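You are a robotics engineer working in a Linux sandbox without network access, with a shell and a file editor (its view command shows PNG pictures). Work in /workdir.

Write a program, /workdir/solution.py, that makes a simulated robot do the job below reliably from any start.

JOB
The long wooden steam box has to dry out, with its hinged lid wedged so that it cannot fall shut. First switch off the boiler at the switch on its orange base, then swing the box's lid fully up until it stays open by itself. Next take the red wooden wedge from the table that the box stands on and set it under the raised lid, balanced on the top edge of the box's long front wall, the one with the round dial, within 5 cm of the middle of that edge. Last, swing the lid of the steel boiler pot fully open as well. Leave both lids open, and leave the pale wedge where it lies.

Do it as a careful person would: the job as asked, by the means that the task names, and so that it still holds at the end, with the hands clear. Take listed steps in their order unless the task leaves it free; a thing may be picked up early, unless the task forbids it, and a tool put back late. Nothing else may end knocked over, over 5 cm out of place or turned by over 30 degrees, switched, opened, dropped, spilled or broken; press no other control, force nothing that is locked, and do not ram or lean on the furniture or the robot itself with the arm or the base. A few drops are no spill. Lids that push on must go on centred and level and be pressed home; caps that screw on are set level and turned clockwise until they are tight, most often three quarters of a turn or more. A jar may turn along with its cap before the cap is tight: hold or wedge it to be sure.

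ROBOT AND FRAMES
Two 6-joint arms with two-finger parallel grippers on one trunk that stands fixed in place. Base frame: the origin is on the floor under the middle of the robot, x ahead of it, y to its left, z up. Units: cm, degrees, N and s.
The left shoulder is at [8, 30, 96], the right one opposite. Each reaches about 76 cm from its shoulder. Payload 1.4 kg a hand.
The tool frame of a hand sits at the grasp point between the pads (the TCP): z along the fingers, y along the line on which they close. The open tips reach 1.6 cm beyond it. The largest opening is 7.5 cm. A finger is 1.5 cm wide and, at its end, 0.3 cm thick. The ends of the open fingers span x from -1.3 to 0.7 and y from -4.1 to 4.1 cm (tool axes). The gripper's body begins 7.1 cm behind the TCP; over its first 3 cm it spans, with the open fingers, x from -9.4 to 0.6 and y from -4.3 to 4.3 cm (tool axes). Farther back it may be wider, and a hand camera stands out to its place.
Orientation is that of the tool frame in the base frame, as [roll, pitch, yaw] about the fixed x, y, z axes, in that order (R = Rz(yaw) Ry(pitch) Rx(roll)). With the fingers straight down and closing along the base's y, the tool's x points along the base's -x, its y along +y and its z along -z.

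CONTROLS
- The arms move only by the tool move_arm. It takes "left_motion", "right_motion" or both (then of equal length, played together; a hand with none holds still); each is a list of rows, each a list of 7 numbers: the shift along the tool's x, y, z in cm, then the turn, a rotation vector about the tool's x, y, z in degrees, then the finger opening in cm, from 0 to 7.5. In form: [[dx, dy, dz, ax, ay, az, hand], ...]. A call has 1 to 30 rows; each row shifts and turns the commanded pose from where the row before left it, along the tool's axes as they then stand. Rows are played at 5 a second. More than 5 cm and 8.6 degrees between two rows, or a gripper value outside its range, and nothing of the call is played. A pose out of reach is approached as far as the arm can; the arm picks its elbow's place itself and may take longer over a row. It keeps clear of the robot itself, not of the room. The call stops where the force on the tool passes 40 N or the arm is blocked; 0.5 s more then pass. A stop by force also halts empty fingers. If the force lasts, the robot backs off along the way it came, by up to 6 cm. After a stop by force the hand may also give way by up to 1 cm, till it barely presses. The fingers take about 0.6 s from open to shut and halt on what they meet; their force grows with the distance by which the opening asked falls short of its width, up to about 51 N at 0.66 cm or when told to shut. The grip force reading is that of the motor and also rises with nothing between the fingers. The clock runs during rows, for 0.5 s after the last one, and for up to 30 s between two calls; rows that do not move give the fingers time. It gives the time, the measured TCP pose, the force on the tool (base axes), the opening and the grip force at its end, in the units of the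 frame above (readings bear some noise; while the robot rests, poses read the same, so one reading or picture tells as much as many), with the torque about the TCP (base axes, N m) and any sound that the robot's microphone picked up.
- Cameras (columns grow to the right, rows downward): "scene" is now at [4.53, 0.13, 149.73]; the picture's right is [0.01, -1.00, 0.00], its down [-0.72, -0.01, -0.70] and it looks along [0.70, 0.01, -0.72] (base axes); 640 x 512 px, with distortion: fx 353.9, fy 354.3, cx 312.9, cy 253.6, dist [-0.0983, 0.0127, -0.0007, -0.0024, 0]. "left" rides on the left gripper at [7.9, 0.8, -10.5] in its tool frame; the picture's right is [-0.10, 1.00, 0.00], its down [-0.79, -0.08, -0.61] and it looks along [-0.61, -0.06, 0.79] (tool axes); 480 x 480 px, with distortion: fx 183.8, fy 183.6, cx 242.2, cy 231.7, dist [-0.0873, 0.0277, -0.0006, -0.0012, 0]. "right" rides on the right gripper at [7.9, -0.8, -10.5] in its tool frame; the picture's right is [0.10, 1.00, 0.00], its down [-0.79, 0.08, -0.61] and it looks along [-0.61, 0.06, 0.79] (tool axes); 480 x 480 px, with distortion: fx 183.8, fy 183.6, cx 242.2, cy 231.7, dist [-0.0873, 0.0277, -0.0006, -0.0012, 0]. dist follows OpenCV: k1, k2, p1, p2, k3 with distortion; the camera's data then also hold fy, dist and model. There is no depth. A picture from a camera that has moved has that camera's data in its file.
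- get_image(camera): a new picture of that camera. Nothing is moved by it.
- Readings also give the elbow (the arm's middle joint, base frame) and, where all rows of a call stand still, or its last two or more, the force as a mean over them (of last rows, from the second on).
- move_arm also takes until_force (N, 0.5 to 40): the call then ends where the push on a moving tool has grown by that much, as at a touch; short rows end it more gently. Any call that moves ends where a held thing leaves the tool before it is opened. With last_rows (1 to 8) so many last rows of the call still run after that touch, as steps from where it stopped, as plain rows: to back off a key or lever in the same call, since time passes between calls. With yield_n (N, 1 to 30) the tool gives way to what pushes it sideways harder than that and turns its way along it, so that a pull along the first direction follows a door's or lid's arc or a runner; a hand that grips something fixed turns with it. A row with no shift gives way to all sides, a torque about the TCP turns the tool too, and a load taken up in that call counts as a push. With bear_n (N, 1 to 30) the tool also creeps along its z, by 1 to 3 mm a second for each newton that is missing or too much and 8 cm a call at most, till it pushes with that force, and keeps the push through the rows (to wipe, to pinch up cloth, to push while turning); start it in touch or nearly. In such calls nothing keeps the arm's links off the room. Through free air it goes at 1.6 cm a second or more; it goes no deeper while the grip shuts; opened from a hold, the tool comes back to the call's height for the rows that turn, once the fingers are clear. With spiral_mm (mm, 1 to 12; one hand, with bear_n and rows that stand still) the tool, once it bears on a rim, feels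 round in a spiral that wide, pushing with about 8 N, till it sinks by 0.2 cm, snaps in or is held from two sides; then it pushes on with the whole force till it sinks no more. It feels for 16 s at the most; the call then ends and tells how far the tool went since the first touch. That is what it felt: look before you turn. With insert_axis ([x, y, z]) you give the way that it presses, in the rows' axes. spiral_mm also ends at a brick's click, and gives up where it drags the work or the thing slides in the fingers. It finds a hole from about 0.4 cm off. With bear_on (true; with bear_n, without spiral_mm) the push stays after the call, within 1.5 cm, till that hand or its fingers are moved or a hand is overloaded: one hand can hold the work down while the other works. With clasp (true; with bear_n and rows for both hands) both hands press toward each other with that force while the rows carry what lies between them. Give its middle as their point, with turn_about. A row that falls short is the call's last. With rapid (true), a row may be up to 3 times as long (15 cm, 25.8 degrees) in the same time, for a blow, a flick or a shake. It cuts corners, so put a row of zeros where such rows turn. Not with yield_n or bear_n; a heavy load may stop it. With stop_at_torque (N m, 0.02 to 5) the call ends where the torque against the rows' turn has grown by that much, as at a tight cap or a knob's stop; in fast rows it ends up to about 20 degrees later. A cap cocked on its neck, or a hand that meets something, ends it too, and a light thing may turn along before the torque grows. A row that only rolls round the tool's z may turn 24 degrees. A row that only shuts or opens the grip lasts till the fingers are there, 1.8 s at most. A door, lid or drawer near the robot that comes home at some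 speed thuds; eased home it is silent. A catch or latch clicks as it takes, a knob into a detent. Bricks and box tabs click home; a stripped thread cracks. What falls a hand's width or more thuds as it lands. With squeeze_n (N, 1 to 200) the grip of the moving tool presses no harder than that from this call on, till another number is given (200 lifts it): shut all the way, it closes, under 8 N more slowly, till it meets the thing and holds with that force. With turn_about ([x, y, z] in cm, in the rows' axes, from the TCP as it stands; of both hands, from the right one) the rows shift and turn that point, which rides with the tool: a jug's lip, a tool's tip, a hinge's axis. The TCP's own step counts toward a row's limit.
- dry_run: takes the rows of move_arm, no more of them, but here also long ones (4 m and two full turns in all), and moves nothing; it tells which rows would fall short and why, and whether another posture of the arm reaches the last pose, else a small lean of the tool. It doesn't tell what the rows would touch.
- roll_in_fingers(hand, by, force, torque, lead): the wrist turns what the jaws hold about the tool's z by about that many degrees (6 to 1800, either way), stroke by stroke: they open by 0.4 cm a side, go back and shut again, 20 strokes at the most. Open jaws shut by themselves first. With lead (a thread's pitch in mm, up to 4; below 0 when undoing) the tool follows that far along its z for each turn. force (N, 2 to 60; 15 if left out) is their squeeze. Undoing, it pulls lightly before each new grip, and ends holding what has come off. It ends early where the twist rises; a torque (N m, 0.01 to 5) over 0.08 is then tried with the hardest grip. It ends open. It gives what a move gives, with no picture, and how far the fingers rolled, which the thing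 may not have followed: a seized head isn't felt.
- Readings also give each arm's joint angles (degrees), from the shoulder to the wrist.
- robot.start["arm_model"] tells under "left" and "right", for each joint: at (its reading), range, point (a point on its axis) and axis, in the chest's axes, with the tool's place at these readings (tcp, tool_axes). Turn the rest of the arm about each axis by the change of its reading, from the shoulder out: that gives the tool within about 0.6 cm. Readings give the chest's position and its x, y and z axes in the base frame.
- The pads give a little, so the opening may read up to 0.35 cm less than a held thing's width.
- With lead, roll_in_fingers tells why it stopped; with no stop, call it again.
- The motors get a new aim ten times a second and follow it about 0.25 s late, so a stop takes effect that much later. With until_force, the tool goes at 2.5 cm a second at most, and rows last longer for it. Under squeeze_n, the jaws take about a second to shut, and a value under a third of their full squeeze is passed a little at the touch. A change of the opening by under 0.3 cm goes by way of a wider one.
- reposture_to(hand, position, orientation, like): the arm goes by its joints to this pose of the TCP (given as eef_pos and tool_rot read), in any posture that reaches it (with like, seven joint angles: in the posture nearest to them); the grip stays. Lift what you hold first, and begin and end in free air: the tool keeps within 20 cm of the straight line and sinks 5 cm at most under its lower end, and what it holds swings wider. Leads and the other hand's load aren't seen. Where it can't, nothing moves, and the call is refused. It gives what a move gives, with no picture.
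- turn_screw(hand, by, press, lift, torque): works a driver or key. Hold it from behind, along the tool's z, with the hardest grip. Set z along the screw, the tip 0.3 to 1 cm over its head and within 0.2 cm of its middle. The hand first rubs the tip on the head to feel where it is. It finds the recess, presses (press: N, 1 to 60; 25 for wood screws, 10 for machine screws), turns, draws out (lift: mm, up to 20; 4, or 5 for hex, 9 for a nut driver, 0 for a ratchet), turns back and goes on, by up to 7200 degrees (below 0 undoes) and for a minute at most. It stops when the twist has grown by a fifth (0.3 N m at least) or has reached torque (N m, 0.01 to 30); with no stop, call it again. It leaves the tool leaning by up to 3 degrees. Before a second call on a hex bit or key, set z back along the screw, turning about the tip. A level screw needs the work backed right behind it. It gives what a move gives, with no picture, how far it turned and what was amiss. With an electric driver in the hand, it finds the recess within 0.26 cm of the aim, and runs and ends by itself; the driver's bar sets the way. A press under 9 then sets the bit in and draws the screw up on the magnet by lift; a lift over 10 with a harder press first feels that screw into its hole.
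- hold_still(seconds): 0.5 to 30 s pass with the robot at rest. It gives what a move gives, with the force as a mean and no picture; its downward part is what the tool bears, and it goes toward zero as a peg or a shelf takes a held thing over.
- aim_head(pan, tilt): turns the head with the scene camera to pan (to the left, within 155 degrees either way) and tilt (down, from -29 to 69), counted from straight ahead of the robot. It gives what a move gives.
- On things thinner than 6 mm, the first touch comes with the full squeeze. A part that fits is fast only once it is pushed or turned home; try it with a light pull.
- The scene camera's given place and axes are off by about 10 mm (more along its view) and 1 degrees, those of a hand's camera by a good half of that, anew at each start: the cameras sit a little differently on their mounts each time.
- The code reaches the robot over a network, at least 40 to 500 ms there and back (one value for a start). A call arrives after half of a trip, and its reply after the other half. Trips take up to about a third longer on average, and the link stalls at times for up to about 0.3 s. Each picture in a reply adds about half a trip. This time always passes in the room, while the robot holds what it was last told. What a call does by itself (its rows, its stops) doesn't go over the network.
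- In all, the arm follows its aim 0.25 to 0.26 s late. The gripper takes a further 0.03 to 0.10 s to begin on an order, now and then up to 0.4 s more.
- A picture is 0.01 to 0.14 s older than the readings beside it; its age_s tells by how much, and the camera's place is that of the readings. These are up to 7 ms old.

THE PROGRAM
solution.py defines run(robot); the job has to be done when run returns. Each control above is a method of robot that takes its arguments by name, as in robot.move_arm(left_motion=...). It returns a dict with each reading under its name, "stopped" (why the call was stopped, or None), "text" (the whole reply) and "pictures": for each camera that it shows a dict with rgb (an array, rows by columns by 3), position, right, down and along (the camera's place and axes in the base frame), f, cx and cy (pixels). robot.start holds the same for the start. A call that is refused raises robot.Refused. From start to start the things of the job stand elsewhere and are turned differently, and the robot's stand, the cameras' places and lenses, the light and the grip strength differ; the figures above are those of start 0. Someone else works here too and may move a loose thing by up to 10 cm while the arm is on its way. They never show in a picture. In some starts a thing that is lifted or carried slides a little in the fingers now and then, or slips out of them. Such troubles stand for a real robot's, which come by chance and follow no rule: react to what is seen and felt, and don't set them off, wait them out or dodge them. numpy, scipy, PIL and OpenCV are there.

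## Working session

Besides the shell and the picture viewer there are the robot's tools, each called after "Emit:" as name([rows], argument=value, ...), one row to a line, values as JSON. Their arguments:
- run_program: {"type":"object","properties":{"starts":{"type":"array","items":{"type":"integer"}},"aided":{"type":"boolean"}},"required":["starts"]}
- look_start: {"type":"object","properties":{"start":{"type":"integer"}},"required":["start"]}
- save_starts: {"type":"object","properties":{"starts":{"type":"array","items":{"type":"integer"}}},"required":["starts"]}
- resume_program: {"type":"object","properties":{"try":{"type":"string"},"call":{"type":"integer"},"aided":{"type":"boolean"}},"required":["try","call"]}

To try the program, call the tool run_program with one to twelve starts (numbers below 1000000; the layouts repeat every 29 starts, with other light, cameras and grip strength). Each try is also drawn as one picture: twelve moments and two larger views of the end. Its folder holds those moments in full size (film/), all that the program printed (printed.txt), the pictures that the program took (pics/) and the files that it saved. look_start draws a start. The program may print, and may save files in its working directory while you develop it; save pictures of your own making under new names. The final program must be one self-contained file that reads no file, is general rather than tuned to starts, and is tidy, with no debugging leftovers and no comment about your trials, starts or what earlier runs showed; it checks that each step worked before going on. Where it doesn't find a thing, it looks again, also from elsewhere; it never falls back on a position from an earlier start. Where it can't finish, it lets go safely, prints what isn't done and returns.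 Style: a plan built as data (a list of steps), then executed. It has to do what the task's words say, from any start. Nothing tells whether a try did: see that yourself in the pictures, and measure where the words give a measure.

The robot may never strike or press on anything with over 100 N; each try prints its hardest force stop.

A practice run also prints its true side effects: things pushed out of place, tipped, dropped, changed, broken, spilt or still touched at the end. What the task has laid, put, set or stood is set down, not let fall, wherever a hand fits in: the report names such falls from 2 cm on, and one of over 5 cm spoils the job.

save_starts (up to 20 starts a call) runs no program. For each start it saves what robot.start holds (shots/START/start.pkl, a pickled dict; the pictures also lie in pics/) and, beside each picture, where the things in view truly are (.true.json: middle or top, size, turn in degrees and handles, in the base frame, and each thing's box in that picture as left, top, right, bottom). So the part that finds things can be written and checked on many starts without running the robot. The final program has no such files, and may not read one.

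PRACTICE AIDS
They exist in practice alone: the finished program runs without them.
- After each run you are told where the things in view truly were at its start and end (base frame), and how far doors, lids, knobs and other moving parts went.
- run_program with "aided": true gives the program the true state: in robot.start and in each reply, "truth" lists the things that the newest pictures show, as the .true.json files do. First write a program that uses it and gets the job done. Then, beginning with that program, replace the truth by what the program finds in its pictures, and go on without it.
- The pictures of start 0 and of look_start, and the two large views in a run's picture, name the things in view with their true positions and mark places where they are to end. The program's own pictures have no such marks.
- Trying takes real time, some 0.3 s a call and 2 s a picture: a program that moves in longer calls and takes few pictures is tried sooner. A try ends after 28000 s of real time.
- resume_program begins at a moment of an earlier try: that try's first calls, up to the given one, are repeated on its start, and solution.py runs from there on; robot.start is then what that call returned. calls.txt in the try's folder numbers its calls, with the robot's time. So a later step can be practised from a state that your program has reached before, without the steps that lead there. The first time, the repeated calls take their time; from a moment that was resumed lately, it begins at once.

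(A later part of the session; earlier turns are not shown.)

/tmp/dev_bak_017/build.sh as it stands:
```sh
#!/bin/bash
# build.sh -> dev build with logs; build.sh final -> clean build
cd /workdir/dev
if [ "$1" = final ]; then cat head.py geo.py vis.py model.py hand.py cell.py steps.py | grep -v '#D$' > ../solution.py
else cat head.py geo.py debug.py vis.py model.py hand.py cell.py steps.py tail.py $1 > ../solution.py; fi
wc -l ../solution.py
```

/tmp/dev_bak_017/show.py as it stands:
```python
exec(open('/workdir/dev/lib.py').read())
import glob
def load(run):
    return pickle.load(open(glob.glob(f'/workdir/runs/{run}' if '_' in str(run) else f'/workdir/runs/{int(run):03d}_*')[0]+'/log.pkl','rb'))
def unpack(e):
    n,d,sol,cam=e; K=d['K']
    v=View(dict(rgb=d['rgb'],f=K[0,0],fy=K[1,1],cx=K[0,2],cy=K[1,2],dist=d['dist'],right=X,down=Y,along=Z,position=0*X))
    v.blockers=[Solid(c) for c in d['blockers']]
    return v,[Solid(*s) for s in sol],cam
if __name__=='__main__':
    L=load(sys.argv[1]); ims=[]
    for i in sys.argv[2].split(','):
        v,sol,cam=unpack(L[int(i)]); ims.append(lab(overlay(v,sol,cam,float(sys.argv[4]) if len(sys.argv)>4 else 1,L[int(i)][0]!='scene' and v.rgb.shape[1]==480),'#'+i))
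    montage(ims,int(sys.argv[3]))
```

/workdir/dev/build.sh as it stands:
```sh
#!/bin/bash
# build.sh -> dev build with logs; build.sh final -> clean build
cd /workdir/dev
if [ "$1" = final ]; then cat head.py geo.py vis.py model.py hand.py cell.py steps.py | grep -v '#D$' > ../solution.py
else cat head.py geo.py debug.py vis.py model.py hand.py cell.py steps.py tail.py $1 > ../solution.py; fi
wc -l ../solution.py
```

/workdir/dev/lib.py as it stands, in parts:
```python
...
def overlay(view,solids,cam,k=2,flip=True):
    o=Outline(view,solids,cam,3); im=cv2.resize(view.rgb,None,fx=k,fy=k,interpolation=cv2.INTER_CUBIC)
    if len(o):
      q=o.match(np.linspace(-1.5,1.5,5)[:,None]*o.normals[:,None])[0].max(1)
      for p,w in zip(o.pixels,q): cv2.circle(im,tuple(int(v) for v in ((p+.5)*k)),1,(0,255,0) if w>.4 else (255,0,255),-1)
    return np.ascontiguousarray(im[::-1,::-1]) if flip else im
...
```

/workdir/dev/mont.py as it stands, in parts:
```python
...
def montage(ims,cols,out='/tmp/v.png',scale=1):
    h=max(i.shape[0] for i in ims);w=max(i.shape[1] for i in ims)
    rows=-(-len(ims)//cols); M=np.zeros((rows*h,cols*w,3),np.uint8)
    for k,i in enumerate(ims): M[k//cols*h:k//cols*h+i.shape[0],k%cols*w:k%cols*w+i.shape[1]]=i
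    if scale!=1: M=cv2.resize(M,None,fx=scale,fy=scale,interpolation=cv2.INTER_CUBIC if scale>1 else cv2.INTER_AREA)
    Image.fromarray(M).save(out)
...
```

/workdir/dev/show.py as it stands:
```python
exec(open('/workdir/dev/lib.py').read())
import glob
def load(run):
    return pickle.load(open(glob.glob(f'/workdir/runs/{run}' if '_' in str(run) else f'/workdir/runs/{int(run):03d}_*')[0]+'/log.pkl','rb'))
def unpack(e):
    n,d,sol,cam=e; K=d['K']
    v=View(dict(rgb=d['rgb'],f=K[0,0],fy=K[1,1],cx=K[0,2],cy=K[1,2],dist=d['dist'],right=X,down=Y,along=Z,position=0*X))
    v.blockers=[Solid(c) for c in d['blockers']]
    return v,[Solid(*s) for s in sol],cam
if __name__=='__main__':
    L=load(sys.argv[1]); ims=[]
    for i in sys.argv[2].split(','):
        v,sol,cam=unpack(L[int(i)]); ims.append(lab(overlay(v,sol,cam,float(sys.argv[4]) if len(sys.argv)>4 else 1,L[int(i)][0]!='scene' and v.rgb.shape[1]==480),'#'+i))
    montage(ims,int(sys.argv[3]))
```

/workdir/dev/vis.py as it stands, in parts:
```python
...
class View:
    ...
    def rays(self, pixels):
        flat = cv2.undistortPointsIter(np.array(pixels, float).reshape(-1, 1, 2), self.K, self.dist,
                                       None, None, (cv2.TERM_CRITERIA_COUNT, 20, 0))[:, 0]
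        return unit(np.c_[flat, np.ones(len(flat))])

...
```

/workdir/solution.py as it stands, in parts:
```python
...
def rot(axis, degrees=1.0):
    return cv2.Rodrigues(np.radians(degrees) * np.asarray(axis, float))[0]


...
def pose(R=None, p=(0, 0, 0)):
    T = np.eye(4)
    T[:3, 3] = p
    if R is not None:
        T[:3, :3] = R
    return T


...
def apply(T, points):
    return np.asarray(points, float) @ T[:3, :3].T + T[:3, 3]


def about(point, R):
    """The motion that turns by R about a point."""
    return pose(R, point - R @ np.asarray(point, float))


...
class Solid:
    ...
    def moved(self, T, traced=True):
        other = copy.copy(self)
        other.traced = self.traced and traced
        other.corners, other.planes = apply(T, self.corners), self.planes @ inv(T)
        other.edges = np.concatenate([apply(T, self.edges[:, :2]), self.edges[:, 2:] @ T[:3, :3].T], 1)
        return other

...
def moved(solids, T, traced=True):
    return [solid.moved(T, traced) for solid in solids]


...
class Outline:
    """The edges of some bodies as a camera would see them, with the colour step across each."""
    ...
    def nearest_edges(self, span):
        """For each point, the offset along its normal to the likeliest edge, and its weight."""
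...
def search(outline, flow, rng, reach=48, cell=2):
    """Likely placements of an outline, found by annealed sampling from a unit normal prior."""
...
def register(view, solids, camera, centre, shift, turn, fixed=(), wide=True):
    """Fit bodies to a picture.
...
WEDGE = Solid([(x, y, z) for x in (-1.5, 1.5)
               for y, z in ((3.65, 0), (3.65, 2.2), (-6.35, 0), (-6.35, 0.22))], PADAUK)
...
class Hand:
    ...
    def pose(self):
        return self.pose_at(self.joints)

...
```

Emit:
run_program(starts=[15,16,20,21,22,19], aided=true)

```text
start 15: the program ran to its end; ended at 251 s after 177 calls; force stops 0; side effects: padauk wedge on the floor; padauk wedge was dropped, not set down; picture: runs/021_start15/film.png
truly, at the start (base frame, cm): steam boiler switch middle [47.9, -28.0, 77.9], turned to 50.0 degrees (shut 0.0, open 50.0); steam box lid middle [62.9, 13.0, 86.0], turned to -0.0 degrees (shut 0.0, open 105.0); padauk wedge middle [46.2, 26.0, 73.5], turned 0.0 degrees; boiler lid middle [62.7, -28.0, 94.7], turned to -0.0 degrees (shut 0.0, open 110.0); pine wedge middle [46.5, -15.0, 73.5], turned 0.0 degrees
truly, at the end (base frame, cm): steam boiler switch middle [47.9, -28.0, 77.9], turned to 50.0 degrees (shut 0.0, open 50.0); steam box lid middle [62.9, 13.0, 86.0], turned to -0.0 degrees (shut 0.0, open 105.0); padauk wedge middle [45.1, -53.6, 1.1], turned 34.0 degrees; boiler lid middle [62.7, -28.0, 94.7], turned to -0.0 degrees (shut 0.0, open 110.0); pine wedge middle [46.5, -15.0, 73.5], turned 0.0 degrees
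truly, parts that move: steam boiler switch turns from 0 (shut) to 50 (open) degrees: 50 at the start, 50 to 50 on the way, 50 at the end; steam box lid turns from 0 (shut) to 105 (open) degrees: -0 at the start, -0 to -0 on the way, -0 at the end; boiler lid turns from 0 (shut) to 110 (open) degrees: -0 at the start, -0 to -0 on the way, -0 at the end
-4.2 4.0 9:(-2.7,-0,t0) 11:(-1.1,0,t90) 8:(-4.3,-1,t169) 12:(-3.0,-0,t0) 10:(-1.4,0,t90) the wedge is no longer betwe 11:(-2.7,-1,t169) 8:(-4.8,-1,t169) 12:(-4.6,-1,t169) 10:(-6.6,-72,t0)

start 16: the program ran to its end; ended at 106 s after 67 calls; force stops 0; side effects: padauk wedge on the floor; padauk wedge was dropped, not set down; picture: runs/021_start16/film.png
truly, at the start (base frame, cm): steam boiler switch middle [47.9, -28.0, 77.9], turned to 50.0 degrees (shut 0.0, open 50.0); steam box lid middle [62.9, 13.0, 86.0], turned to -0.0 degrees (shut 0.0, open 105.0); padauk wedge middle [46.2, 25.5, 73.5], turned 0.0 degrees; boiler lid middle [62.7, -28.0, 94.7], turned to -0.0 degrees (shut 0.0, open 110.0); pine wedge middle [46.5, -15.5, 73.5], turned 0.0 degrees
truly, at the end (base frame, cm): steam boiler switch middle [47.9, -28.0, 77.9], turned to 50.0 degrees (shut 0.0, open 50.0); steam box lid middle [62.9, 13.0, 86.0], turned to -0.0 degrees (shut 0.0, open 105.0); padauk wedge middle [38.5, 17.3, 1.1], turned -34.0 degrees; boiler lid middle [62.7, -28.0, 94.7], turned to -0.0 degrees (shut 0.0, open 110.0); pine wedge middle [46.5, -15.5, 73.5], turned 0.0 degrees
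truly, parts that move: steam boiler switch turns from 0 (shut) to 50 (open) degrees: 50 at the start, 50 to 50 on the way, 50 at the end; steam box lid turns from 0 (shut) to 105 (open) degrees: -0 at the start, -0 to -0 on the way, -0 at the end; boiler lid turns from 0 (shut) to 110 (open) degrees: -0 at the start, -0 to -0 on the way, -0 at the end
-4.2 4.0 9:(-4.4,-0,t0) 11:(-4.6,-0,t0) 8:(-11.7,-72,t0) the red wedge is nowhere on

start 20: the program ran to its end; ended at 239 s after 178 calls; force stops 0; side effects: none; picture: runs/021_start20/film.png
truly, at the start (base frame, cm): steam boiler switch middle [42.9, -28.0, 77.9], turned to 50.0 degrees (shut 0.0, open 50.0); steam box lid middle [57.9, 13.0, 86.0], turned to -0.0 degrees (shut 0.0, open 105.0); padauk wedge middle [41.2, 23.1, 73.5], turned 0.0 degrees; boiler lid middle [57.7, -28.0, 94.7], turned to -0.0 degrees (shut 0.0, open 110.0); pine wedge middle [41.5, -17.9, 73.5], turned 0.0 degrees
truly, at the end (base frame, cm): steam boiler switch middle [42.9, -28.0, 77.9], turned to 50.0 degrees (shut 0.0, open 50.0); steam box lid middle [57.9, 13.0, 86.0], turned to -0.0 degrees (shut 0.0, open 105.0); padauk wedge middle [41.2, 23.1, 73.5], turned 0.0 degrees; boiler lid middle [57.7, -28.0, 94.7], turned to -0.0 degrees (shut 0.0, open 110.0); pine wedge middle [41.5, -17.9, 73.5], turned 0.0 degrees
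truly, parts that move: steam boiler switch turns from 0 (shut) to 50 (open) degrees: 50 at the start, 50 to 50 on the way, 50 at the end; steam box lid turns from 0 (shut) to 105 (open) degrees: -0 at the start, -0 to -0 on the way, -0 at the end; boiler lid turns from 0 (shut) to 110 (open) degrees: -0 at the start, -0 to -0 on the way, -0 at the end
-4.2 4.0 the left hand does not get t the left hand does not get t the left hand does not get t the left hand does not get t the left hand does not get t the left hand does not get t the left hand does not get t the left hand does not get t the left hand does not get t the left hand does not get t

start 21: the program ran to its end; ended at 218 s after 177 calls; force stops 0; side effects: none; picture: runs/021_start21/film.png
truly, at the start (base frame, cm): steam boiler switch middle [47.9, -23.0, 77.9], turned to 50.0 degrees (shut 0.0, open 50.0); steam box lid middle [62.9, 18.0, 86.0], turned to -0.0 degrees (shut 0.0, open 105.0); padauk wedge middle [46.2, 29.4, 73.5], turned 0.0 degrees; boiler lid middle [62.7, -23.0, 94.7], turned to -0.0 degrees (shut 0.0, open 110.0); pine wedge middle [46.5, -11.6, 73.5], turned 0.0 degrees
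truly, at the end (base frame, cm): steam boiler switch middle [47.9, -23.0, 77.9], turned to 50.0 degrees (shut 0.0, open 50.0); steam box lid middle [62.9, 18.0, 86.0], turned to -0.0 degrees (shut 0.0, open 105.0); padauk wedge middle [46.2, 29.4, 73.5], turned 0.0 degrees; boiler lid middle [62.7, -23.0, 94.7], turned to -0.0 degrees (shut 0.0, open 110.0); pine wedge middle [46.5, -11.6, 73.5], turned 0.0 degrees
truly, parts that move: steam boiler switch turns from 0 (shut) to 50 (open) degrees: 50 at the start, 50 to 50 on the way, 50 at the end; steam box lid turns from 0 (shut) to 105 (open) degrees: -0 at the start, -0 to -0 on the way, -0 at the end; boiler lid turns from 0 (shut) to 110 (open) degrees: -0 at the start, -0 to -0 on the way, -0 at the end
-2.9 20.0 the left hand does not get t the left hand does not get t the left hand does not get t the left hand does not get t the left hand does not get t the left hand does not get t the left hand does not get t the left hand does not get t the left hand does not get t the left hand does not get t

start 22: the program ran to its end; ended at 84 s after 43 calls; force stops 0; side effects: padauk wedge was dropped, not set down; padauk wedge was let fall 8 cm into its place; picture: runs/021_start22/film.png
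truly, at the start (base frame, cm): steam boiler switch middle [42.9, -28.0, 77.9], turned to 50.0 degrees (shut 0.0, open 50.0); steam box lid middle [57.9, 13.0, 86.0], turned to -0.0 degrees (shut 0.0, open 105.0); padauk wedge middle [41.2, 25.8, 73.5], turned 0.0 degrees; boiler lid middle [57.7, -28.0, 94.7], turned to -0.0 degrees (shut 0.0, open 110.0); pine wedge middle [41.5, -15.2, 73.5], turned 0.0 degrees
truly, at the end (base frame, cm): steam boiler switch middle [42.9, -28.0, 77.9], turned to 50.0 degrees (shut 0.0, open 50.0); steam box lid middle [57.9, 13.0, 86.0], turned to -0.0 degrees (shut 0.0, open 105.0); padauk wedge middle [44.2, 25.9, 73.5], turned 1.0 degrees; boiler lid middle [57.7, -28.0, 94.7], turned to -0.0 degrees (shut 0.0, open 110.0); pine wedge middle [41.5, -15.2, 73.5], turned 0.0 degrees
truly, parts that move: steam boiler switch turns from 0 (shut) to 50 (open) degrees: 50 at the start, 50 to 50 on the way, 50 at the end; steam box lid turns from 0 (shut) to 105 (open) degrees: -0 at the start, -0 to -0 on the way, -0 at the end; boiler lid turns from 0 (shut) to 110 (open) degrees: -0 at the start, -0 to -0 on the way, -0 at the end
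Trying to x: the left hand cannot reach.
-2.9 20.0 9:(-1.8,-0,t0) neither hand reaches there neither hand reaches there neither hand reaches there neither hand reaches there neither hand reaches there neither hand reaches there neither hand reaches there neither hand reaches there neither hand reaches there

start 19: the program ran to its end; ended at 93 s after 73 calls; force stops 0; side effects: padauk wedge tipped; padauk wedge on the floor; padauk wedge was dropped, not set down; picture: runs/021_start19/film.png
truly, at the start (base frame, cm): steam boiler switch middle [42.9, -28.0, 77.9], turned to 50.0 degrees (shut 0.0, open 50.0); steam box lid middle [57.9, 13.0, 86.0], turned to -0.0 degrees (shut 0.0, open 105.0); padauk wedge middle [41.2, 22.0, 73.5], turned 0.0 degrees; boiler lid middle [57.7, -28.0, 94.7], turned to -0.0 degrees (shut 0.0, open 110.0); pine wedge middle [41.5, -19.0, 73.5], turned 0.0 degrees
truly, at the end (base frame, cm): steam boiler switch middle [42.9, -28.0, 77.9], turned to 50.0 degrees (shut 0.0, open 50.0); steam box lid middle [57.9, 13.0, 86.0], turned to -0.0 degrees (shut 0.0, open 105.0); padauk wedge middle [-10.2, 55.6, 0.1], turned 158.0 degrees; boiler lid middle [57.7, -28.0, 94.7], turned to -0.0 degrees (shut 0.0, open 110.0); pine wedge middle [41.5, -19.0, 73.5], turned 0.0 degrees
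truly, parts that move: steam boiler switch turns from 0 (shut) to 50 (open) degrees: 50 at the start, 50 to 50 on the way, 50 at the end; steam box lid turns from 0 (shut) to 105 (open) degrees: -0 at the start, -0 to -0 on the way, -0 at the end; boiler lid turns from 0 (shut) to 110 (open) degrees: -0 at the start, -0 to -0 on the way, -0 at the end
-2.9 20.0 the left hand does not get t 11:(-2.3,-0,t0) 8:(-56.7,-73,t169) the red wedge is nowhere on
```

```bash
cd /workdir/dev; for s in 20 21; do sed -E 's/ +/ /g' ../runs/021_start$s/log.txt | grep -v "wedge?\|boiler\|calib" | cut -c1-170 | sed -n '3,24p'; echo; done
```

```text
 0.0 c0 look #1 [0.75] [-0.01 -0.01 0. 0.08 -0.1 0.03]
 0.0 c0 wedge #2 1.83 0 [-4.87 11.58 0.01] [-0.71 -0.51 -0.48] true None
 0.0 c0 chose left 1 [ 14. 32. 74. 27. 88. -78.] [ 24. 41. 114. 64. 90. -67.]
 11.1 c1 travel (-3, 0, 3) [4.18 1.7 1.7 ]
 15.4 c2 look #3 [0.69] [-0.18 -0.11 -0.07 0.33 -0.44 0.27]
 15.4 c2 wedge #4 1.84 0 [-4.83 11.49 -0.03] [-0.17 0.11 0.24] true [-4.75 11.45 -0. 0. 0. ]
 15.4 c2 chose left 1 [ 14. 33. 73. 29. 89. -77.] [ 24. 42. 112. 64. 89. -67.]
 19.5 c3 wedge #5 1.67 0 [-4.73 11.5 -0.08] [-0.28 0.06 0.25] true [-4.75 11.45 -0. 0. 0. ]
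 19.5 c3 grasp [-4.84 12.36 1.99] [ 0.07 -0. -1. ] 5.0
 . settle [ 0.03 -0.12 0.39 0.07 -0.29 0.02] dq [-0.15 0.54 0.2 -0.4 -0.05 -0.16] q [ 13.7 34.3 110.7 34. 88.6 -76.9]
 . settle [ 0.13 0.03 -0.03 -0. -0.26 0.01] dq [-0.14 0.63 0.03 -0.08 -0.34 -0.24] q [ 13.4 35. 110.7 33.3 88.5 -77.2]
 21.8 c4 settled [ 0.13 0.03 -0.03 -0. -0.26 0.01] dq [-0.14 0.63 0.03 -0.08 -0.34 -0.24]
 . settle [ 0.44 -0.09 2.13 -0.2 -1.35 0.41] dq [ 0.1 4.06 0.78 -2.75 -0.29 -0.28] q [ 13.5 35.6 111.2 31.1 88.6 -76.7]
 . settle [ 0.41 -0.08 2.07 -0.18 -1.25 0.41] dq [-0.08 5.2 1.2 -4.36 -0.42 -0.7 ] q [ 13.5 35.7 111.2 31.1 88.6 -76.7]
 . settle [ 0.39 -0.08 2.03 -0.17 -1.25 0.31] dq [-0.06 5.19 1.53 -4.28 -0.5 -0.98] q [ 13.5 35.7 111.3 31. 88.6 -76.8]
 . settle [ 0.42 -0.08 2. -0.24 -1.55 0.31] dq [-0.07 5.35 1.52 -3.79 -0.57 -1.3 ] q [ 13.5 35.6 111.6 30.5 88.6 -76.8]
 . settle [ 0.49 -0.17 2.01 -0.29 -1.74 0.21] dq [-0.17 5.35 1.05 -3.59 -0.63 -1.62] q [ 13.6 35.6 111.6 30.3 88.6 -76.8]
 28.1 c10 settled [ 0.5 -0.1 2.01 -0.29 -1.74 0.31] dq [-0.22 5.35 1.05 -3.59 -0.7 -1.94]
 30.0 c11 look #6 [0.63] [ 0.05 0.04 -0.04 0.2 -0.28 0.53]
 30.0 c11 wedge #7 1.76 0 [-4.72 11.49 -0.05] [ 0.04 -0.06 0.52] true [-4.75 11.45 -0. 0. 0. ]
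 30.0 c11 chose left 1 [ 14. 30. 80. 22. 90. -77.] [ 24. 38. 117. 58. 91. -67.]
 33.6 c12 travel (0, 0, 0) [0.67 0.67 2.46]

 0.0 c0 look #1 [0.74] [-0.02 0.01 -0.01 0.08 -0.11 -0.02]
 0.0 c0 wedge #2 1.86 0 [-4.85 12.82 -0.02] [-0.13 -0.37 -0.01] true None
 0.0 c0 chose left 1 [ 3. 39. 60. 32. 89. -86.] [ 16. 49. 101. 69. 90. -73.]
 10.0 c1 travel (0, 0, 0) [4.74 1.66 1.66]
 13.1 c2 look #3 [0.63] [-0.14 0.14 -0.03 0.12 0.22 0.37]
 13.1 c2 wedge #4 1.78 0 [-4.84 12.83 0.04] [-0.3 0.02 -0.07] true [-4.75 12.75 -0. 0. 0. ]
 13.1 c2 chose left 1 [ 3. 39. 60. 33. 88. -86.] [ 16. 49. 101. 69. 90. -73.]
 16.9 c3 wedge #5 1.66 0 [-4.87 12.78 -0.05] [-0.45 0.02 -0.1 ] true [-4.75 12.75 -0. 0. 0. ]
 16.9 c3 grasp [-4.98 13.64 2.02] [ 0.07 -0.01 -1. ] 5.0
 . settle [ 0.24 0.11 0.46 0.32 -0.5 0.47] dq [ 0.01 0.48 0.33 -0.32 -0.23 -0.41] q [ 3.3 40.4 99.7 37.5 88.6 -85.9]
 . settle [-0.19 -0.01 -0.21 -0.1 0.13 -0.17] dq [ 0.06 0.71 -0.13 0.11 -0.24 -0.24] q [ 3.3 40.8 100.7 36.7 88.1 -86.5]
 . settle [-0.22 -0.01 -0.08 -0.12 0.23 0.23] dq [ 0.06 0.01 -0.8 0.39 0.36 -0.01] q [ 3.3 40.7 100.5 37.1 88.1 -86.1]
 . settle [ 0.37 -0.04 0.23 -0.14 -0.47 -0.07] dq [ 0.06 0.28 -0.18 -0.01 0.36 -0.34] q [ 3.3 40.8 99.5 37.3 88.1 -86.4]
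 . settle [ 0.29 -0.08 0.13 -0.04 -0.48 -0.16] dq [-0.04 0.09 0.42 -0.14 0.27 0.09] q [ 3.4 40.8 99.8 37. 88.2 -86.4]
 22.4 c8 settled [-0.17 0.13 -0.1 -0.1 0.23 0.13] dq [0.06 0.06 0.15 0.37 0.16 0.11]
 . settle [ 0.48 -0.03 1.39 -0.13 -1.47 0.23] dq [ 0.22 2.81 0.33 -0.81 0.24 -0.11] q [ 3.3 42.4 101. 33.2 88.2 -86.1]
 . settle [ 0.56 0.04 1.36 -0.14 -1.57 0.33] dq [ 0.16 3.95 0.03 -1.26 0.1 -0.61] q [ 3.2 42.5 100.9 33.1 88.2 -86.1]
 . settle [ 0.52 -0.03 1.36 -0.13 -1.47 0.23] dq [ 0.24 3.99 0.16 -1.83 0.06 -0.83] q [ 3.3 42.5 100.9 33.2 88.2 -86.1]
 . settle [ 0.53 -0.03 1.32 -0.14 -1.57 0.23] dq [ 0.08 3.99 0.06 -2.2 0.06 -1.05] q [ 3.3 42.5 101. 33. 88.2 -86.1]
 . settle [ 0.6 -0.03 1.36 -0.15 -1.67 0.23] dq [ 0.08 3.99 -0.04 -2.37 0.06 -1.27] q [ 3.3 42.5 100.9 33. 88.2 -86.1]
 28.0 c14 settled [ 0.6 -0.03 1.36 -0.15 -1.67 0.23] dq [ 0.08 3.99 0.16 -2.37 0.07 -1.48]
 29.8 c15 look #6 [0.58] [-0.05 0.08 -0.17 0.02 -0.44 0.38]
```

```bash
cd /workdir/dev; cat > /tmp/w.py <<'EOF'
exec(open('/workdir/dev/show.py').read().split("if __name__")[0])
v,sol,cam=unpack(load('016_start10')[17])
for p in [(163,165),(503,150),(168,190),(515,185),(178,228),(510,215),(195,245),(490,225),(250,115),(450,110),(205,285),(512,270)]:
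    px=479-np.array(p)/1.6
    r=v.rays([px])[0]@cam[:3,:3].T
    print(p,*[cam[:3,3]+r*(x-cam[0,3])/r[0] for x in (0.6,-0.5,-1.5)])
L=load('021_start20'); ims=[]
for i in (3,5):
    v,sol,cam=unpack(L[i]); ims.append(overlay(v,sol,cam,1.3))
montage(ims,2)
EOF
python3 /tmp/w.py
```

```text
(163, 165) [ 0.6   3.61 -8.7 ] [-0.5   4.15 -8.47] [-1.5   4.64 -8.26]
(503, 150) [ 0.6  -2.76 -8.77] [-0.5  -3.26 -8.55] [-1.5  -3.71 -8.36]
(168, 190) [ 0.6   3.74 -8.31] [-0.5   4.3  -8.02] [-1.5   4.81 -7.75]
(515, 185) [ 0.6  -3.22 -8.18] [-0.5  -3.79 -7.86] [-1.5  -4.32 -7.58]
(178, 228) [ 0.6   3.9  -7.61] [-0.5   4.49 -7.21] [-1.5   5.02 -6.84]
(510, 215) [ 0.6  -3.32 -7.58] [-0.5  -3.91 -7.17] [-1.5  -4.44 -6.8 ]
(195, 245) [ 0.6   3.71 -7.24] [-0.5   4.27 -6.77] [-1.5   4.77 -6.35]
(490, 225) [ 0.6  -2.91 -7.36] [-0.5  -3.43 -6.92] [-1.5  -3.91 -6.52]
(250, 115) [ 0.6   1.83 -9.32] [-0.5   2.08 -9.19] [-1.5   2.31 -9.08]
(450, 110) [ 0.6  -1.6  -9.34] [-0.5  -1.91 -9.21] [-1.5  -2.19 -9.1 ]
(205, 285) [ 0.6   3.92 -6.26] [-0.5   4.51 -5.63] [-1.5   5.04 -5.07]
(512, 270) [ 0.6  -3.85 -6.23] [-0.5  -4.52 -5.59] [-1.5  -5.14 -5.02]
```

View /tmp/v.png

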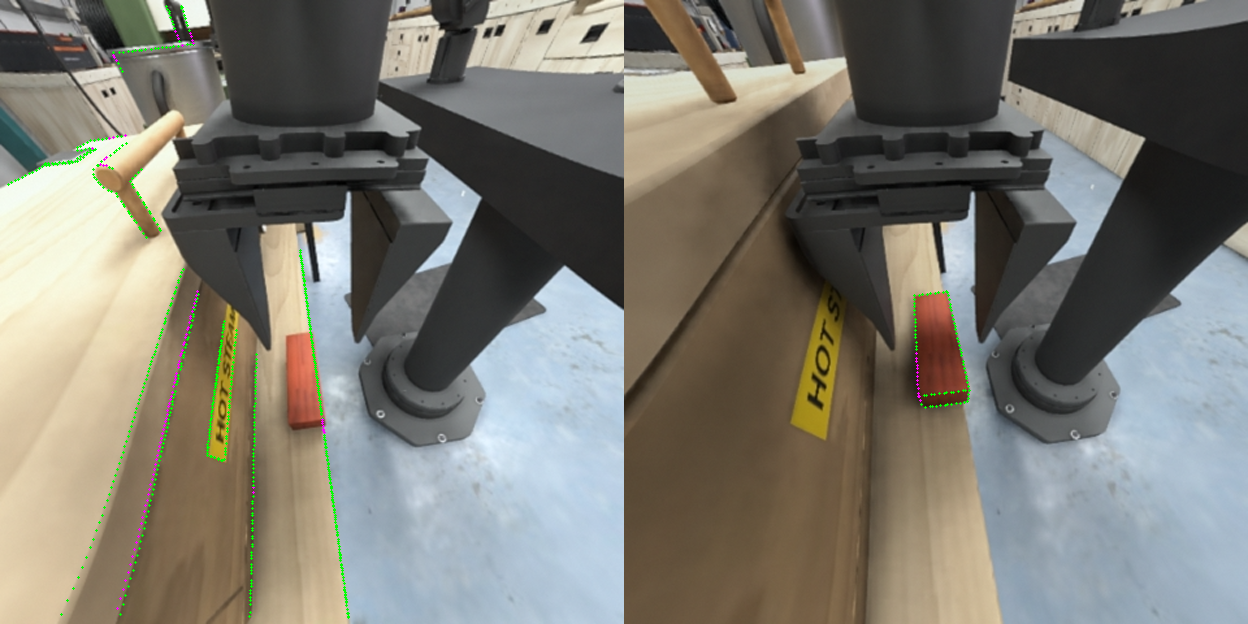

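```bash
cd /workdir/runs/021_start20; ls film | tr '\n' ' '; sed -E 's/ +/ /g' log.txt | grep "settled" | cut -c1-70 | awk 'NR%2==0' | tr '\n' ';'; python3 - <<'EOF'
import cv2,glob,numpy as np
fs=sorted(glob.glob('film/*'))[1:9]
ims=[cv2.resize(cv2.imread(f)[130:330,90:330],None,fx=1.5,fy=1.5,interpolation=cv2.INTER_CUBIC) for f in fs]
cv2.imwrite('/tmp/v.png',np.vstack([np.hstack(ims[:4]),np.hstack(ims[4:])]))
EOF
```

```text
00_0s.png 01_15s.png 02_34s.png 03_50s.png 04_67s.png 05_86s.png 06_104s.png 07_127s.png 08_150s.png 09_178s.png 10_212s.png 11_239s.png  28.1 c10 settled [ 0.5 -0.1 2.01 -0.29 -1.74 0.31] dq [-0.22 5.35 1.0; 51.3 c25 settled [ 0.53 -0.15 1.93 -0.51 -1.8 0.39] dq [ 0.07 5.25 0.; 74.8 c40 settled [ 0.51 -0.12 1.93 -0.39 -1.75 0.26] dq [-0.11 5.23 -; 98.4 c55 settled [ 0.46 -0.22 2.01 -0.47 -1.58 0.33] dq [-0.05 5.32 1;121.5 c70 settled [ 0.42 -0.1 1.95 -0.41 -1.57 0.26] dq [-0.14 5.27 0.;144.8 c85 settled [ 0.47 -0.08 2. -0.47 -1.51 0.22] dq [ 0.8 5.31 0.59;167.1 c100 settled [ 0.58 -0.14 2. -0.53 -1.78 0.27] dq [ 0.13 5.29 0.;189.9 c115 settled [ 0.46 -0.12 1.94 -0.48 -1.58 0.44] dq [-0.12 5.25 ;213.5 c130 settled [ 0.53 -0.21 1.99 -0.48 -1.7 0.42] dq [-0.1 5.26 0.;237.1 c145 settled [ 0.5 -0.08 1.96 -0.46 -1.71 0.31] dq [ 0.2 5.3 0.5;
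```

View /tmp/v.png

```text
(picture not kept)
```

```bash
cd /workdir/dev; ./build.sh final; cd ..; python3 -m py_compile solution.py && echo ok; python3 -m pyflakes solution.py 2>&1 | head; awk 'length>120{print FILENAME": "FNR": "length}' solution.py; grep -n "note(\|quiet(\|keep(\|TRUTH\|truth\|#D" solution.py; python3 - <<'EOF'
import ast,re
s=open('/workdir/solution.py').read(); t=ast.parse(s)
names=set()
for n in ast.walk(t):
    if isinstance(n,(ast.FunctionDef,ast.ClassDef)): names.add(n.name)
    if isinstance(n,ast.Name) and isinstance(n.ctx,ast.Store): names.add(n.id)
    if isinstance(n,ast.alias): names.add((n.asname or n.name).split('.')[0])
    if isinstance(n,ast.Attribute) and isinstance(n.ctx,ast.Store): names.add(n.attr)
print('used once:',[n for n in names if len(re.findall(r'\b'+n+r'\b',s))<2])
EOF
```

```text
1305 ../solution.py
ok
python3.13: No module named pyflakes
solution.py: 1156: 123
used once: ['__len__']
```

Emit:
run_program(starts=[84,76,41,35,29,30])

```text
start 84: the program ran to its end; ended at 179 s after 122 calls; force stops 0; side effects: none; picture: runs/022_start84/film.png
truly, at the start (base frame, cm): steam boiler switch middle [47.9, -38.0, 77.9], turned to 50.0 degrees (shut 0.0, open 50.0); steam box lid middle [62.9, 3.0, 86.0], turned to -0.0 degrees (shut 0.0, open 105.0); padauk wedge middle [48.5, 20.0, 73.5], turned 0.0 degrees; boiler lid middle [62.7, -38.0, 94.7], turned to -0.0 degrees (shut 0.0, open 110.0); pine wedge middle [48.8, -21.0, 73.5], turned 0.0 degrees
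truly, at the end (base frame, cm): steam boiler switch middle [48.0, -38.0, 76.3], turned to 0.1 degrees (shut 0.0, open 50.0); steam box lid middle [77.7, 3.0, 99.1], turned to 105.0 degrees (shut 0.0, open 105.0); padauk wedge middle [51.9, 4.6, 86.1], turned 1.0 degrees; boiler lid middle [74.6, -38.0, 102.7], turned to 110.0 degrees (shut 0.0, open 110.0); pine wedge middle [48.8, -21.0, 73.5], turned 0.0 degrees
truly, parts that move: steam boiler switch turns from 0 (shut) to 50 (open) degrees: 50 at the start, 0.1 to 50 on the way, 0.1 at the end; steam box lid turns from 0 (shut) to 105 (open) degrees: -0 at the start, -0 to 105 on the way, 105 at the end; boiler lid turns from 0 (shut) to 110 (open) degrees: -0 at the start, -0 to 110 on the way, 110 at the end

start 76: the program ran to its end; ended at 178 s after 128 calls; force stops 0; side effects: none; picture: runs/022_start76/film.png
truly, at the start (base frame, cm): steam boiler switch middle [57.2, 17.6, 77.9], turned to 50.0 degrees (shut 0.0, open 50.0); steam box lid middle [38.8, 57.2, 86.0], turned to -0.0 degrees (shut 0.0, open 105.0); padauk wedge middle [11.7, 60.7, 73.5], turned 45.0 degrees; boiler lid middle [67.7, 28.1, 94.7], turned to -0.0 degrees (shut 0.0, open 110.0); pine wedge middle [40.9, 31.9, 73.5], turned 45.0 degrees
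truly, at the end (base frame, cm): steam boiler switch middle [57.2, 17.6, 76.3], turned to 0.1 degrees (shut 0.0, open 50.0); steam box lid middle [49.3, 67.7, 99.1], turned to 105.0 degrees (shut 0.0, open 105.0); padauk wedge middle [31.3, 48.7, 86.1], turned 48.0 degrees; boiler lid middle [76.1, 36.5, 102.7], turned to 110.0 degrees (shut 0.0, open 110.0); pine wedge middle [40.9, 31.9, 73.5], turned 45.0 degrees
truly, parts that move: steam boiler switch turns from 0 (shut) to 50 (open) degrees: 50 at the start, 0.1 to 50 on the way, 0.1 at the end; steam box lid turns from 0 (shut) to 105 (open) degrees: -0 at the start, -0 to 105 on the way, 105 at the end; boiler lid turns from 0 (shut) to 110 (open) degrees: -0 at the start, -0 to 110 on the way, 110 at the end

start 41: the program ran to its end; ended at 185 s after 118 calls; force stops 0; side effects: none; picture: runs/022_start41/film.png
truly, at the start (base frame, cm): steam boiler switch middle [47.9, -18.0, 77.9], turned to 50.0 degrees (shut 0.0, open 50.0); steam box lid middle [62.9, 23.0, 86.0], turned to -0.0 degrees (shut 0.0, open 105.0); padauk wedge middle [46.2, 30.2, 73.5], turned 0.0 degrees; boiler lid middle [62.7, -18.0, 94.7], turned to -0.0 degrees (shut 0.0, open 110.0); pine wedge middle [46.5, -10.8, 73.5], turned 0.0 degrees
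truly, at the end (base frame, cm): steam boiler switch middle [48.0, -18.0, 76.3], turned to 0.1 degrees (shut 0.0, open 50.0); steam box lid middle [77.7, 23.0, 99.1], turned to 105.0 degrees (shut 0.0, open 105.0); padauk wedge middle [51.8, 23.1, 86.1], turned 0.0 degrees; boiler lid middle [74.6, -18.0, 102.7], turned to 110.0 degrees (shut 0.0, open 110.0); pine wedge middle [46.5, -10.8, 73.5], turned 0.0 degrees
truly, parts that move: steam boiler switch turns from 0 (shut) to 50 (open) degrees: 50 at the start, 0 to 50 on the way, 0.1 at the end; steam box lid turns from 0 (shut) to 105 (open) degrees: -0 at the start, -0 to 105 on the way, 105 at the end; boiler lid turns from 0 (shut) to 110 (open) degrees: -0 at the start, -0 to 110 on the way, 110 at the end

start 35: the program ran to its end; ended at 167 s after 113 calls; force stops 0; side effects: none; picture: runs/022_start35/film.png
truly, at the start (base frame, cm): steam boiler switch middle [47.9, -28.0, 77.9], turned to 50.0 degrees (shut 0.0, open 50.0); steam box lid middle [62.9, 13.0, 86.0], turned to -0.0 degrees (shut 0.0, open 105.0); padauk wedge middle [46.2, 20.7, 73.5], turned 0.0 degrees; boiler lid middle [62.7, -28.0, 94.7], turned to -0.0 degrees (shut 0.0, open 110.0); pine wedge middle [46.5, -20.3, 73.5], turned 0.0 degrees
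truly, at the end (base frame, cm): steam boiler switch middle [48.0, -28.0, 76.3], turned to 0.1 degrees (shut 0.0, open 50.0); steam box lid middle [77.7, 13.0, 99.1], turned to 105.0 degrees (shut 0.0, open 105.0); padauk wedge middle [51.9, 13.9, 86.1], turned -1.0 degrees; boiler lid middle [74.6, -28.0, 102.7], turned to 110.0 degrees (shut 0.0, open 110.0); pine wedge middle [46.5, -20.3, 73.5], turned 0.0 degrees
truly, parts that move: steam boiler switch turns from 0 (shut) to 50 (open) degrees: 50 at the start, 0.1 to 50 on the way, 0.1 at the end; steam box lid turns from 0 (shut) to 105 (open) degrees: -0 at the start, -0 to 105 on the way, 105 at the end; boiler lid turns from 0 (shut) to 110 (open) degrees: -0 at the start, -0 to 110 on the way, 110 at the end

start 29: the program ran to its end; ended at 197 s after 138 calls; force stops 0; side effects: padauk wedge tipped; picture: runs/022_start29/film.png
truly, at the start (base frame, cm): steam boiler switch middle [47.9, -23.0, 77.9], turned to 50.0 degrees (shut 0.0, open 50.0); steam box lid middle [62.9, 18.0, 86.0], turned to -0.0 degrees (shut 0.0, open 105.0); padauk wedge middle [46.2, 37.8, 73.5], turned 0.0 degrees; boiler lid middle [62.7, -23.0, 94.7], turned to -0.0 degrees (shut 0.0, open 110.0); pine wedge middle [46.5, -3.2, 73.5], turned 0.0 degrees
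truly, at the end (base frame, cm): steam boiler switch middle [48.0, -23.0, 76.3], turned to 0.1 degrees (shut 0.0, open 50.0); steam box lid middle [77.7, 18.0, 99.1], turned to 105.0 degrees (shut 0.0, open 105.0); padauk wedge middle [52.4, 18.8, 86.5], turned -154.0 degrees; boiler lid middle [74.6, -23.0, 102.7], turned to 110.0 degrees (shut 0.0, open 110.0); pine wedge middle [46.5, -3.2, 73.5], turned 0.0 degrees
truly, parts that move: steam boiler switch turns from 0 (shut) to 50 (open) degrees: 50 at the start, 0.1 to 50 on the way, 0.1 at the end; steam box lid turns from 0 (shut) to 105 (open) degrees: -0 at the start, -0 to 105 on the way, 105 at the end; boiler lid turns from 0 (shut) to 110 (open) degrees: -0 at the start, -0 to 110 on the way, 110 at the end
Trying to set the red wedge on the box's front wall: stopped in row 12 (left hand): the held thing left the tool; the commanded pose is now the measured one.

start 30: the program ran to its end; ended at 216 s after 120 calls; force stops 0; side effects: none; picture: runs/022_start30/film.png
truly, at the start (base frame, cm): steam boiler switch middle [42.9, -33.0, 77.9], turned to 50.0 degrees (shut 0.0, open 50.0); steam box lid middle [57.9, 8.0, 86.0], turned to -0.0 degrees (shut 0.0, open 105.0); padauk wedge middle [41.2, 29.9, 73.5], turned 0.0 degrees; boiler lid middle [57.7, -33.0, 94.7], turned to -0.0 degrees (shut 0.0, open 110.0); pine wedge middle [41.5, -11.1, 73.5], turned 0.0 degrees
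truly, at the end (base frame, cm): steam boiler switch middle [43.0, -33.0, 76.3], turned to 0.1 degrees (shut 0.0, open 50.0); steam box lid middle [72.7, 8.0, 99.1], turned to 105.0 degrees (shut 0.0, open 105.0); padauk wedge middle [47.0, 9.2, 86.1], turned 0.0 degrees; boiler lid middle [69.6, -33.0, 102.7], turned to 110.0 degrees (shut 0.0, open 110.0); pine wedge middle [41.5, -11.1, 73.5], turned 0.0 degrees
truly, parts that move: steam boiler switch turns from 0 (shut) to 50 (open) degrees: 50 at the start, 0.1 to 50 on the way, 0.1 at the end; steam box lid turns from 0 (shut) to 105 (open) degrees: -0 at the start, -0 to 105 on the way, 105 at the end; boiler lid turns from 0 (shut) to 110 (open) degrees: -0 at the start, -0 to 110 on the way, 110 at the end
```

```bash
cd /workdir/dev; cp ../solution.py /workdir/dev/final_022.txt; cat > /tmp/p.py <<'EOF'
exec(open('/workdir/dev/show.py').read().split("if __name__")[0])
import re
def kabsch(A,B):
    R,_=Rotation.align_vectors(B-B.mean(0),A-A.mean(0)); R=R.as_matrix(); return pose(R,B.mean(0)-R@A.mean(0))
FLIP=about((0,0,0.74),rot(rot(X,5.6)@Y,180))
def fine(v,sol,cam):
    o=Outline(v,sol,cam,1.5); off,q=o.nearest_edges(3)
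    return float((q*np.exp(-0.5*(off/0.7)**2)).mean())
for run in sys.argv[1:]:
    L=load(run); out=[]
    for line in open(f'/workdir/runs/{run}/log.txt'):
        m=re.search(r'(wedge|in hand) #(\d+) .*true \[(.*?)\]',line)
        if not m: continue
        t=np.array(m[3].split(),float); v,sol,cam=unpack(L[int(m[2])])
        T=kabsch(WEDGE.corners,sol[0].corners)
        if m[1]=='wedge' and T[2,3]>5: continue
        r=[]
        for G in (T,T@FLIP):
            sh,tu=((1.2,1.2,0.15),(1,1,8)) if m[1]=='wedge' else ((0.3,0.7,0.4),(8,5,2))
            mo,sc=register(v,[WEDGE.moved(G)],cam,G[:3,3],sh,tu,sol[1:],False)
            centre=apply(pose(rot(Z,t[3]),t[:3]),(0,-1.35,1.1))
            r.append((np.linalg.norm(apply(mo@G,(0,-1.35,1.1))-centre),sc,fine(v,[WEDGE.moved(mo@G)]+sol[1:],cam)))
        r.sort()
        out.append('%s%s t%.0f d%.0f %+.2f %+.2f'%(m[1][0],m[2],t[4],np.linalg.norm(cam[:3,3]-T[:3,3]),r[0][1]-r[1][1],r[0][2]-r[1][2]))
    print(run,' | '.join(out))
EOF
python3 /tmp/p.py 021_start15 019_start15 017_start9 017_start15 017_start23 020_start18 020_start26
```

```text
021_start15 w4 t0 d24 +0.07 +0.10 | w5 t0 d19 +0.02 +0.06 | w6 t0 d16 +0.07 +0.06 | w8 t0 d28 +0.04 +0.06 | w10 t0 d24 +0.06 +0.08 | w11 t0 d20 +0.10 +0.11 | w12 t0 d17 +0.03 +0.02 | w14 t90 d29 +0.01 +0.04 | w16 t90 d23 +0.00 +0.07 | w17 t90 d19 +0.01 +0.04 | w18 t90 d16 +0.06 +0.04 | w20 t169 d28 +0.00 +0.07 | w22 t169 d24 +0.01 +0.04 | w23 t169 d19 +0.04 +0.01 | w24 t169 d16 +0.02 -0.01 | w26 t0 d31 +0.04 +0.09 | w28 t0 d25 +0.03 +0.06 | w29 t0 d19 +0.07 +0.07 | w30 t0 d17 +0.09 +0.02 | w32 t90 d28 +0.00 +0.04 | w34 t90 d23 +0.01 +0.07 | w35 t90 d18 +0.02 +0.04 | w37 t90 d20 +0.02 +0.04 | w39 t90 d23 +0.01 +0.07 | w40 t90 d19 +0.01 +0.04 | w41 t90 d16 +0.00 +0.01 | w43 t169 d31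 -0.00 +0.07 | w45 t169 d25 +0.03 +0.06 | w46 t169 d19 +0.02 -0.01 | w47 t169 d17 -0.02 -0.02 | w49 t169 d29 -0.00 +0.06 | w51 t169 d24 +0.00 +0.04 | w52 t169 d18 +0.00 +0.02 | w53 t169 d15 +0.00 +0.01 | w55 t169 d30 +0.00 +0.03 | w57 t169 d24 +0.01 +0.05 | w58 t169 d19 +0.00 +0.02 | w59 t169 d16 +0.01 +0.02
019_start15 w11 t0 d30 -0.01 -0.02 | w13 t0 d25 +0.06 +0.10 | w14 t0 d19 +0.02 +0.05 | w15 t0 d16 +0.08 +0.11 | w17 t169 d31 +0.00 +0.05 | w19 t169 d31 +0.00 +0.04 | w21 t169 d25 +0.02 +0.06 | w22 t169 d19 +0.03 +0.03 | w23 t169 d17 +0.02 +0.01 | i25 t168 d17 +0.13 +0.20 | i27 t169 d17 +0.13 +0.17
017_start9 w13 t0 d31 -0.01 +0.01 | w15 t0 d23 +0.08 +0.09 | w16 t0 d17 +0.07 +0.14 | w17 t0 d15 +0.08 +0.12 | i19 t2 d15 +0.17 +0.24 | i21 t1 d15 +0.16 +0.22
017_start15 w11 t0 d30 -0.01 -0.01 | w13 t0 d24 +0.05 +0.09 | w14 t0 d19 +0.08 +0.11 | w15 t0 d16 +0.08 +0.11 | i17 t3 d16 +0.18 +0.22 | i19 t1 d16 +0.15 +0.21
017_start23 w13 t0 d31 -0.00 +0.02 | w15 t0 d23 +0.05 +0.07 | w16 t0 d17 +0.02 +0.04 | w17 t0 d15 +0.02 +0.03 | i19 t1 d15 +0.17 +0.22 | i21 t1 d15 +0.14 +0.20
020_start18 w15 t0 d32 +0.00 +0.03 | w17 t0 d22 +0.00 +0.02 | w18 t0 d17 -0.00 +0.03 | w19 t0 d15 +0.00 +0.04 | i21 t1 d14 +0.01 -0.01 | i23 t1 d14 +0.01 +0.00 | i33 t1 d15 +0.16 +0.22 | i35 t1 d15 +0.14 +0.20
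020_start26 w17 t0 d33 -0.02 +0.01 | w19 t0 d25 +0.05 +0.08 | w20 t0 d18 +0.10 +0.10 | w21 t0 d16 +0.09 +0.10 | i23 t8 d16 +0.19 +0.22 | i25 t9 d16 +0.16 +0.18 | i35 t5 d17 +0.20 +0.24 | i37 t3 d17 +0.13 +0.16 | w39 t17 d33 -0.02 -0.01 | w41 t17 d35 -0.02 -0.03 | w43 t17 d37 +0.01 +0.04 | w45 t17 d37 +0.01 +0.05 | w47 t17 d43 +0.01 +0.05
```

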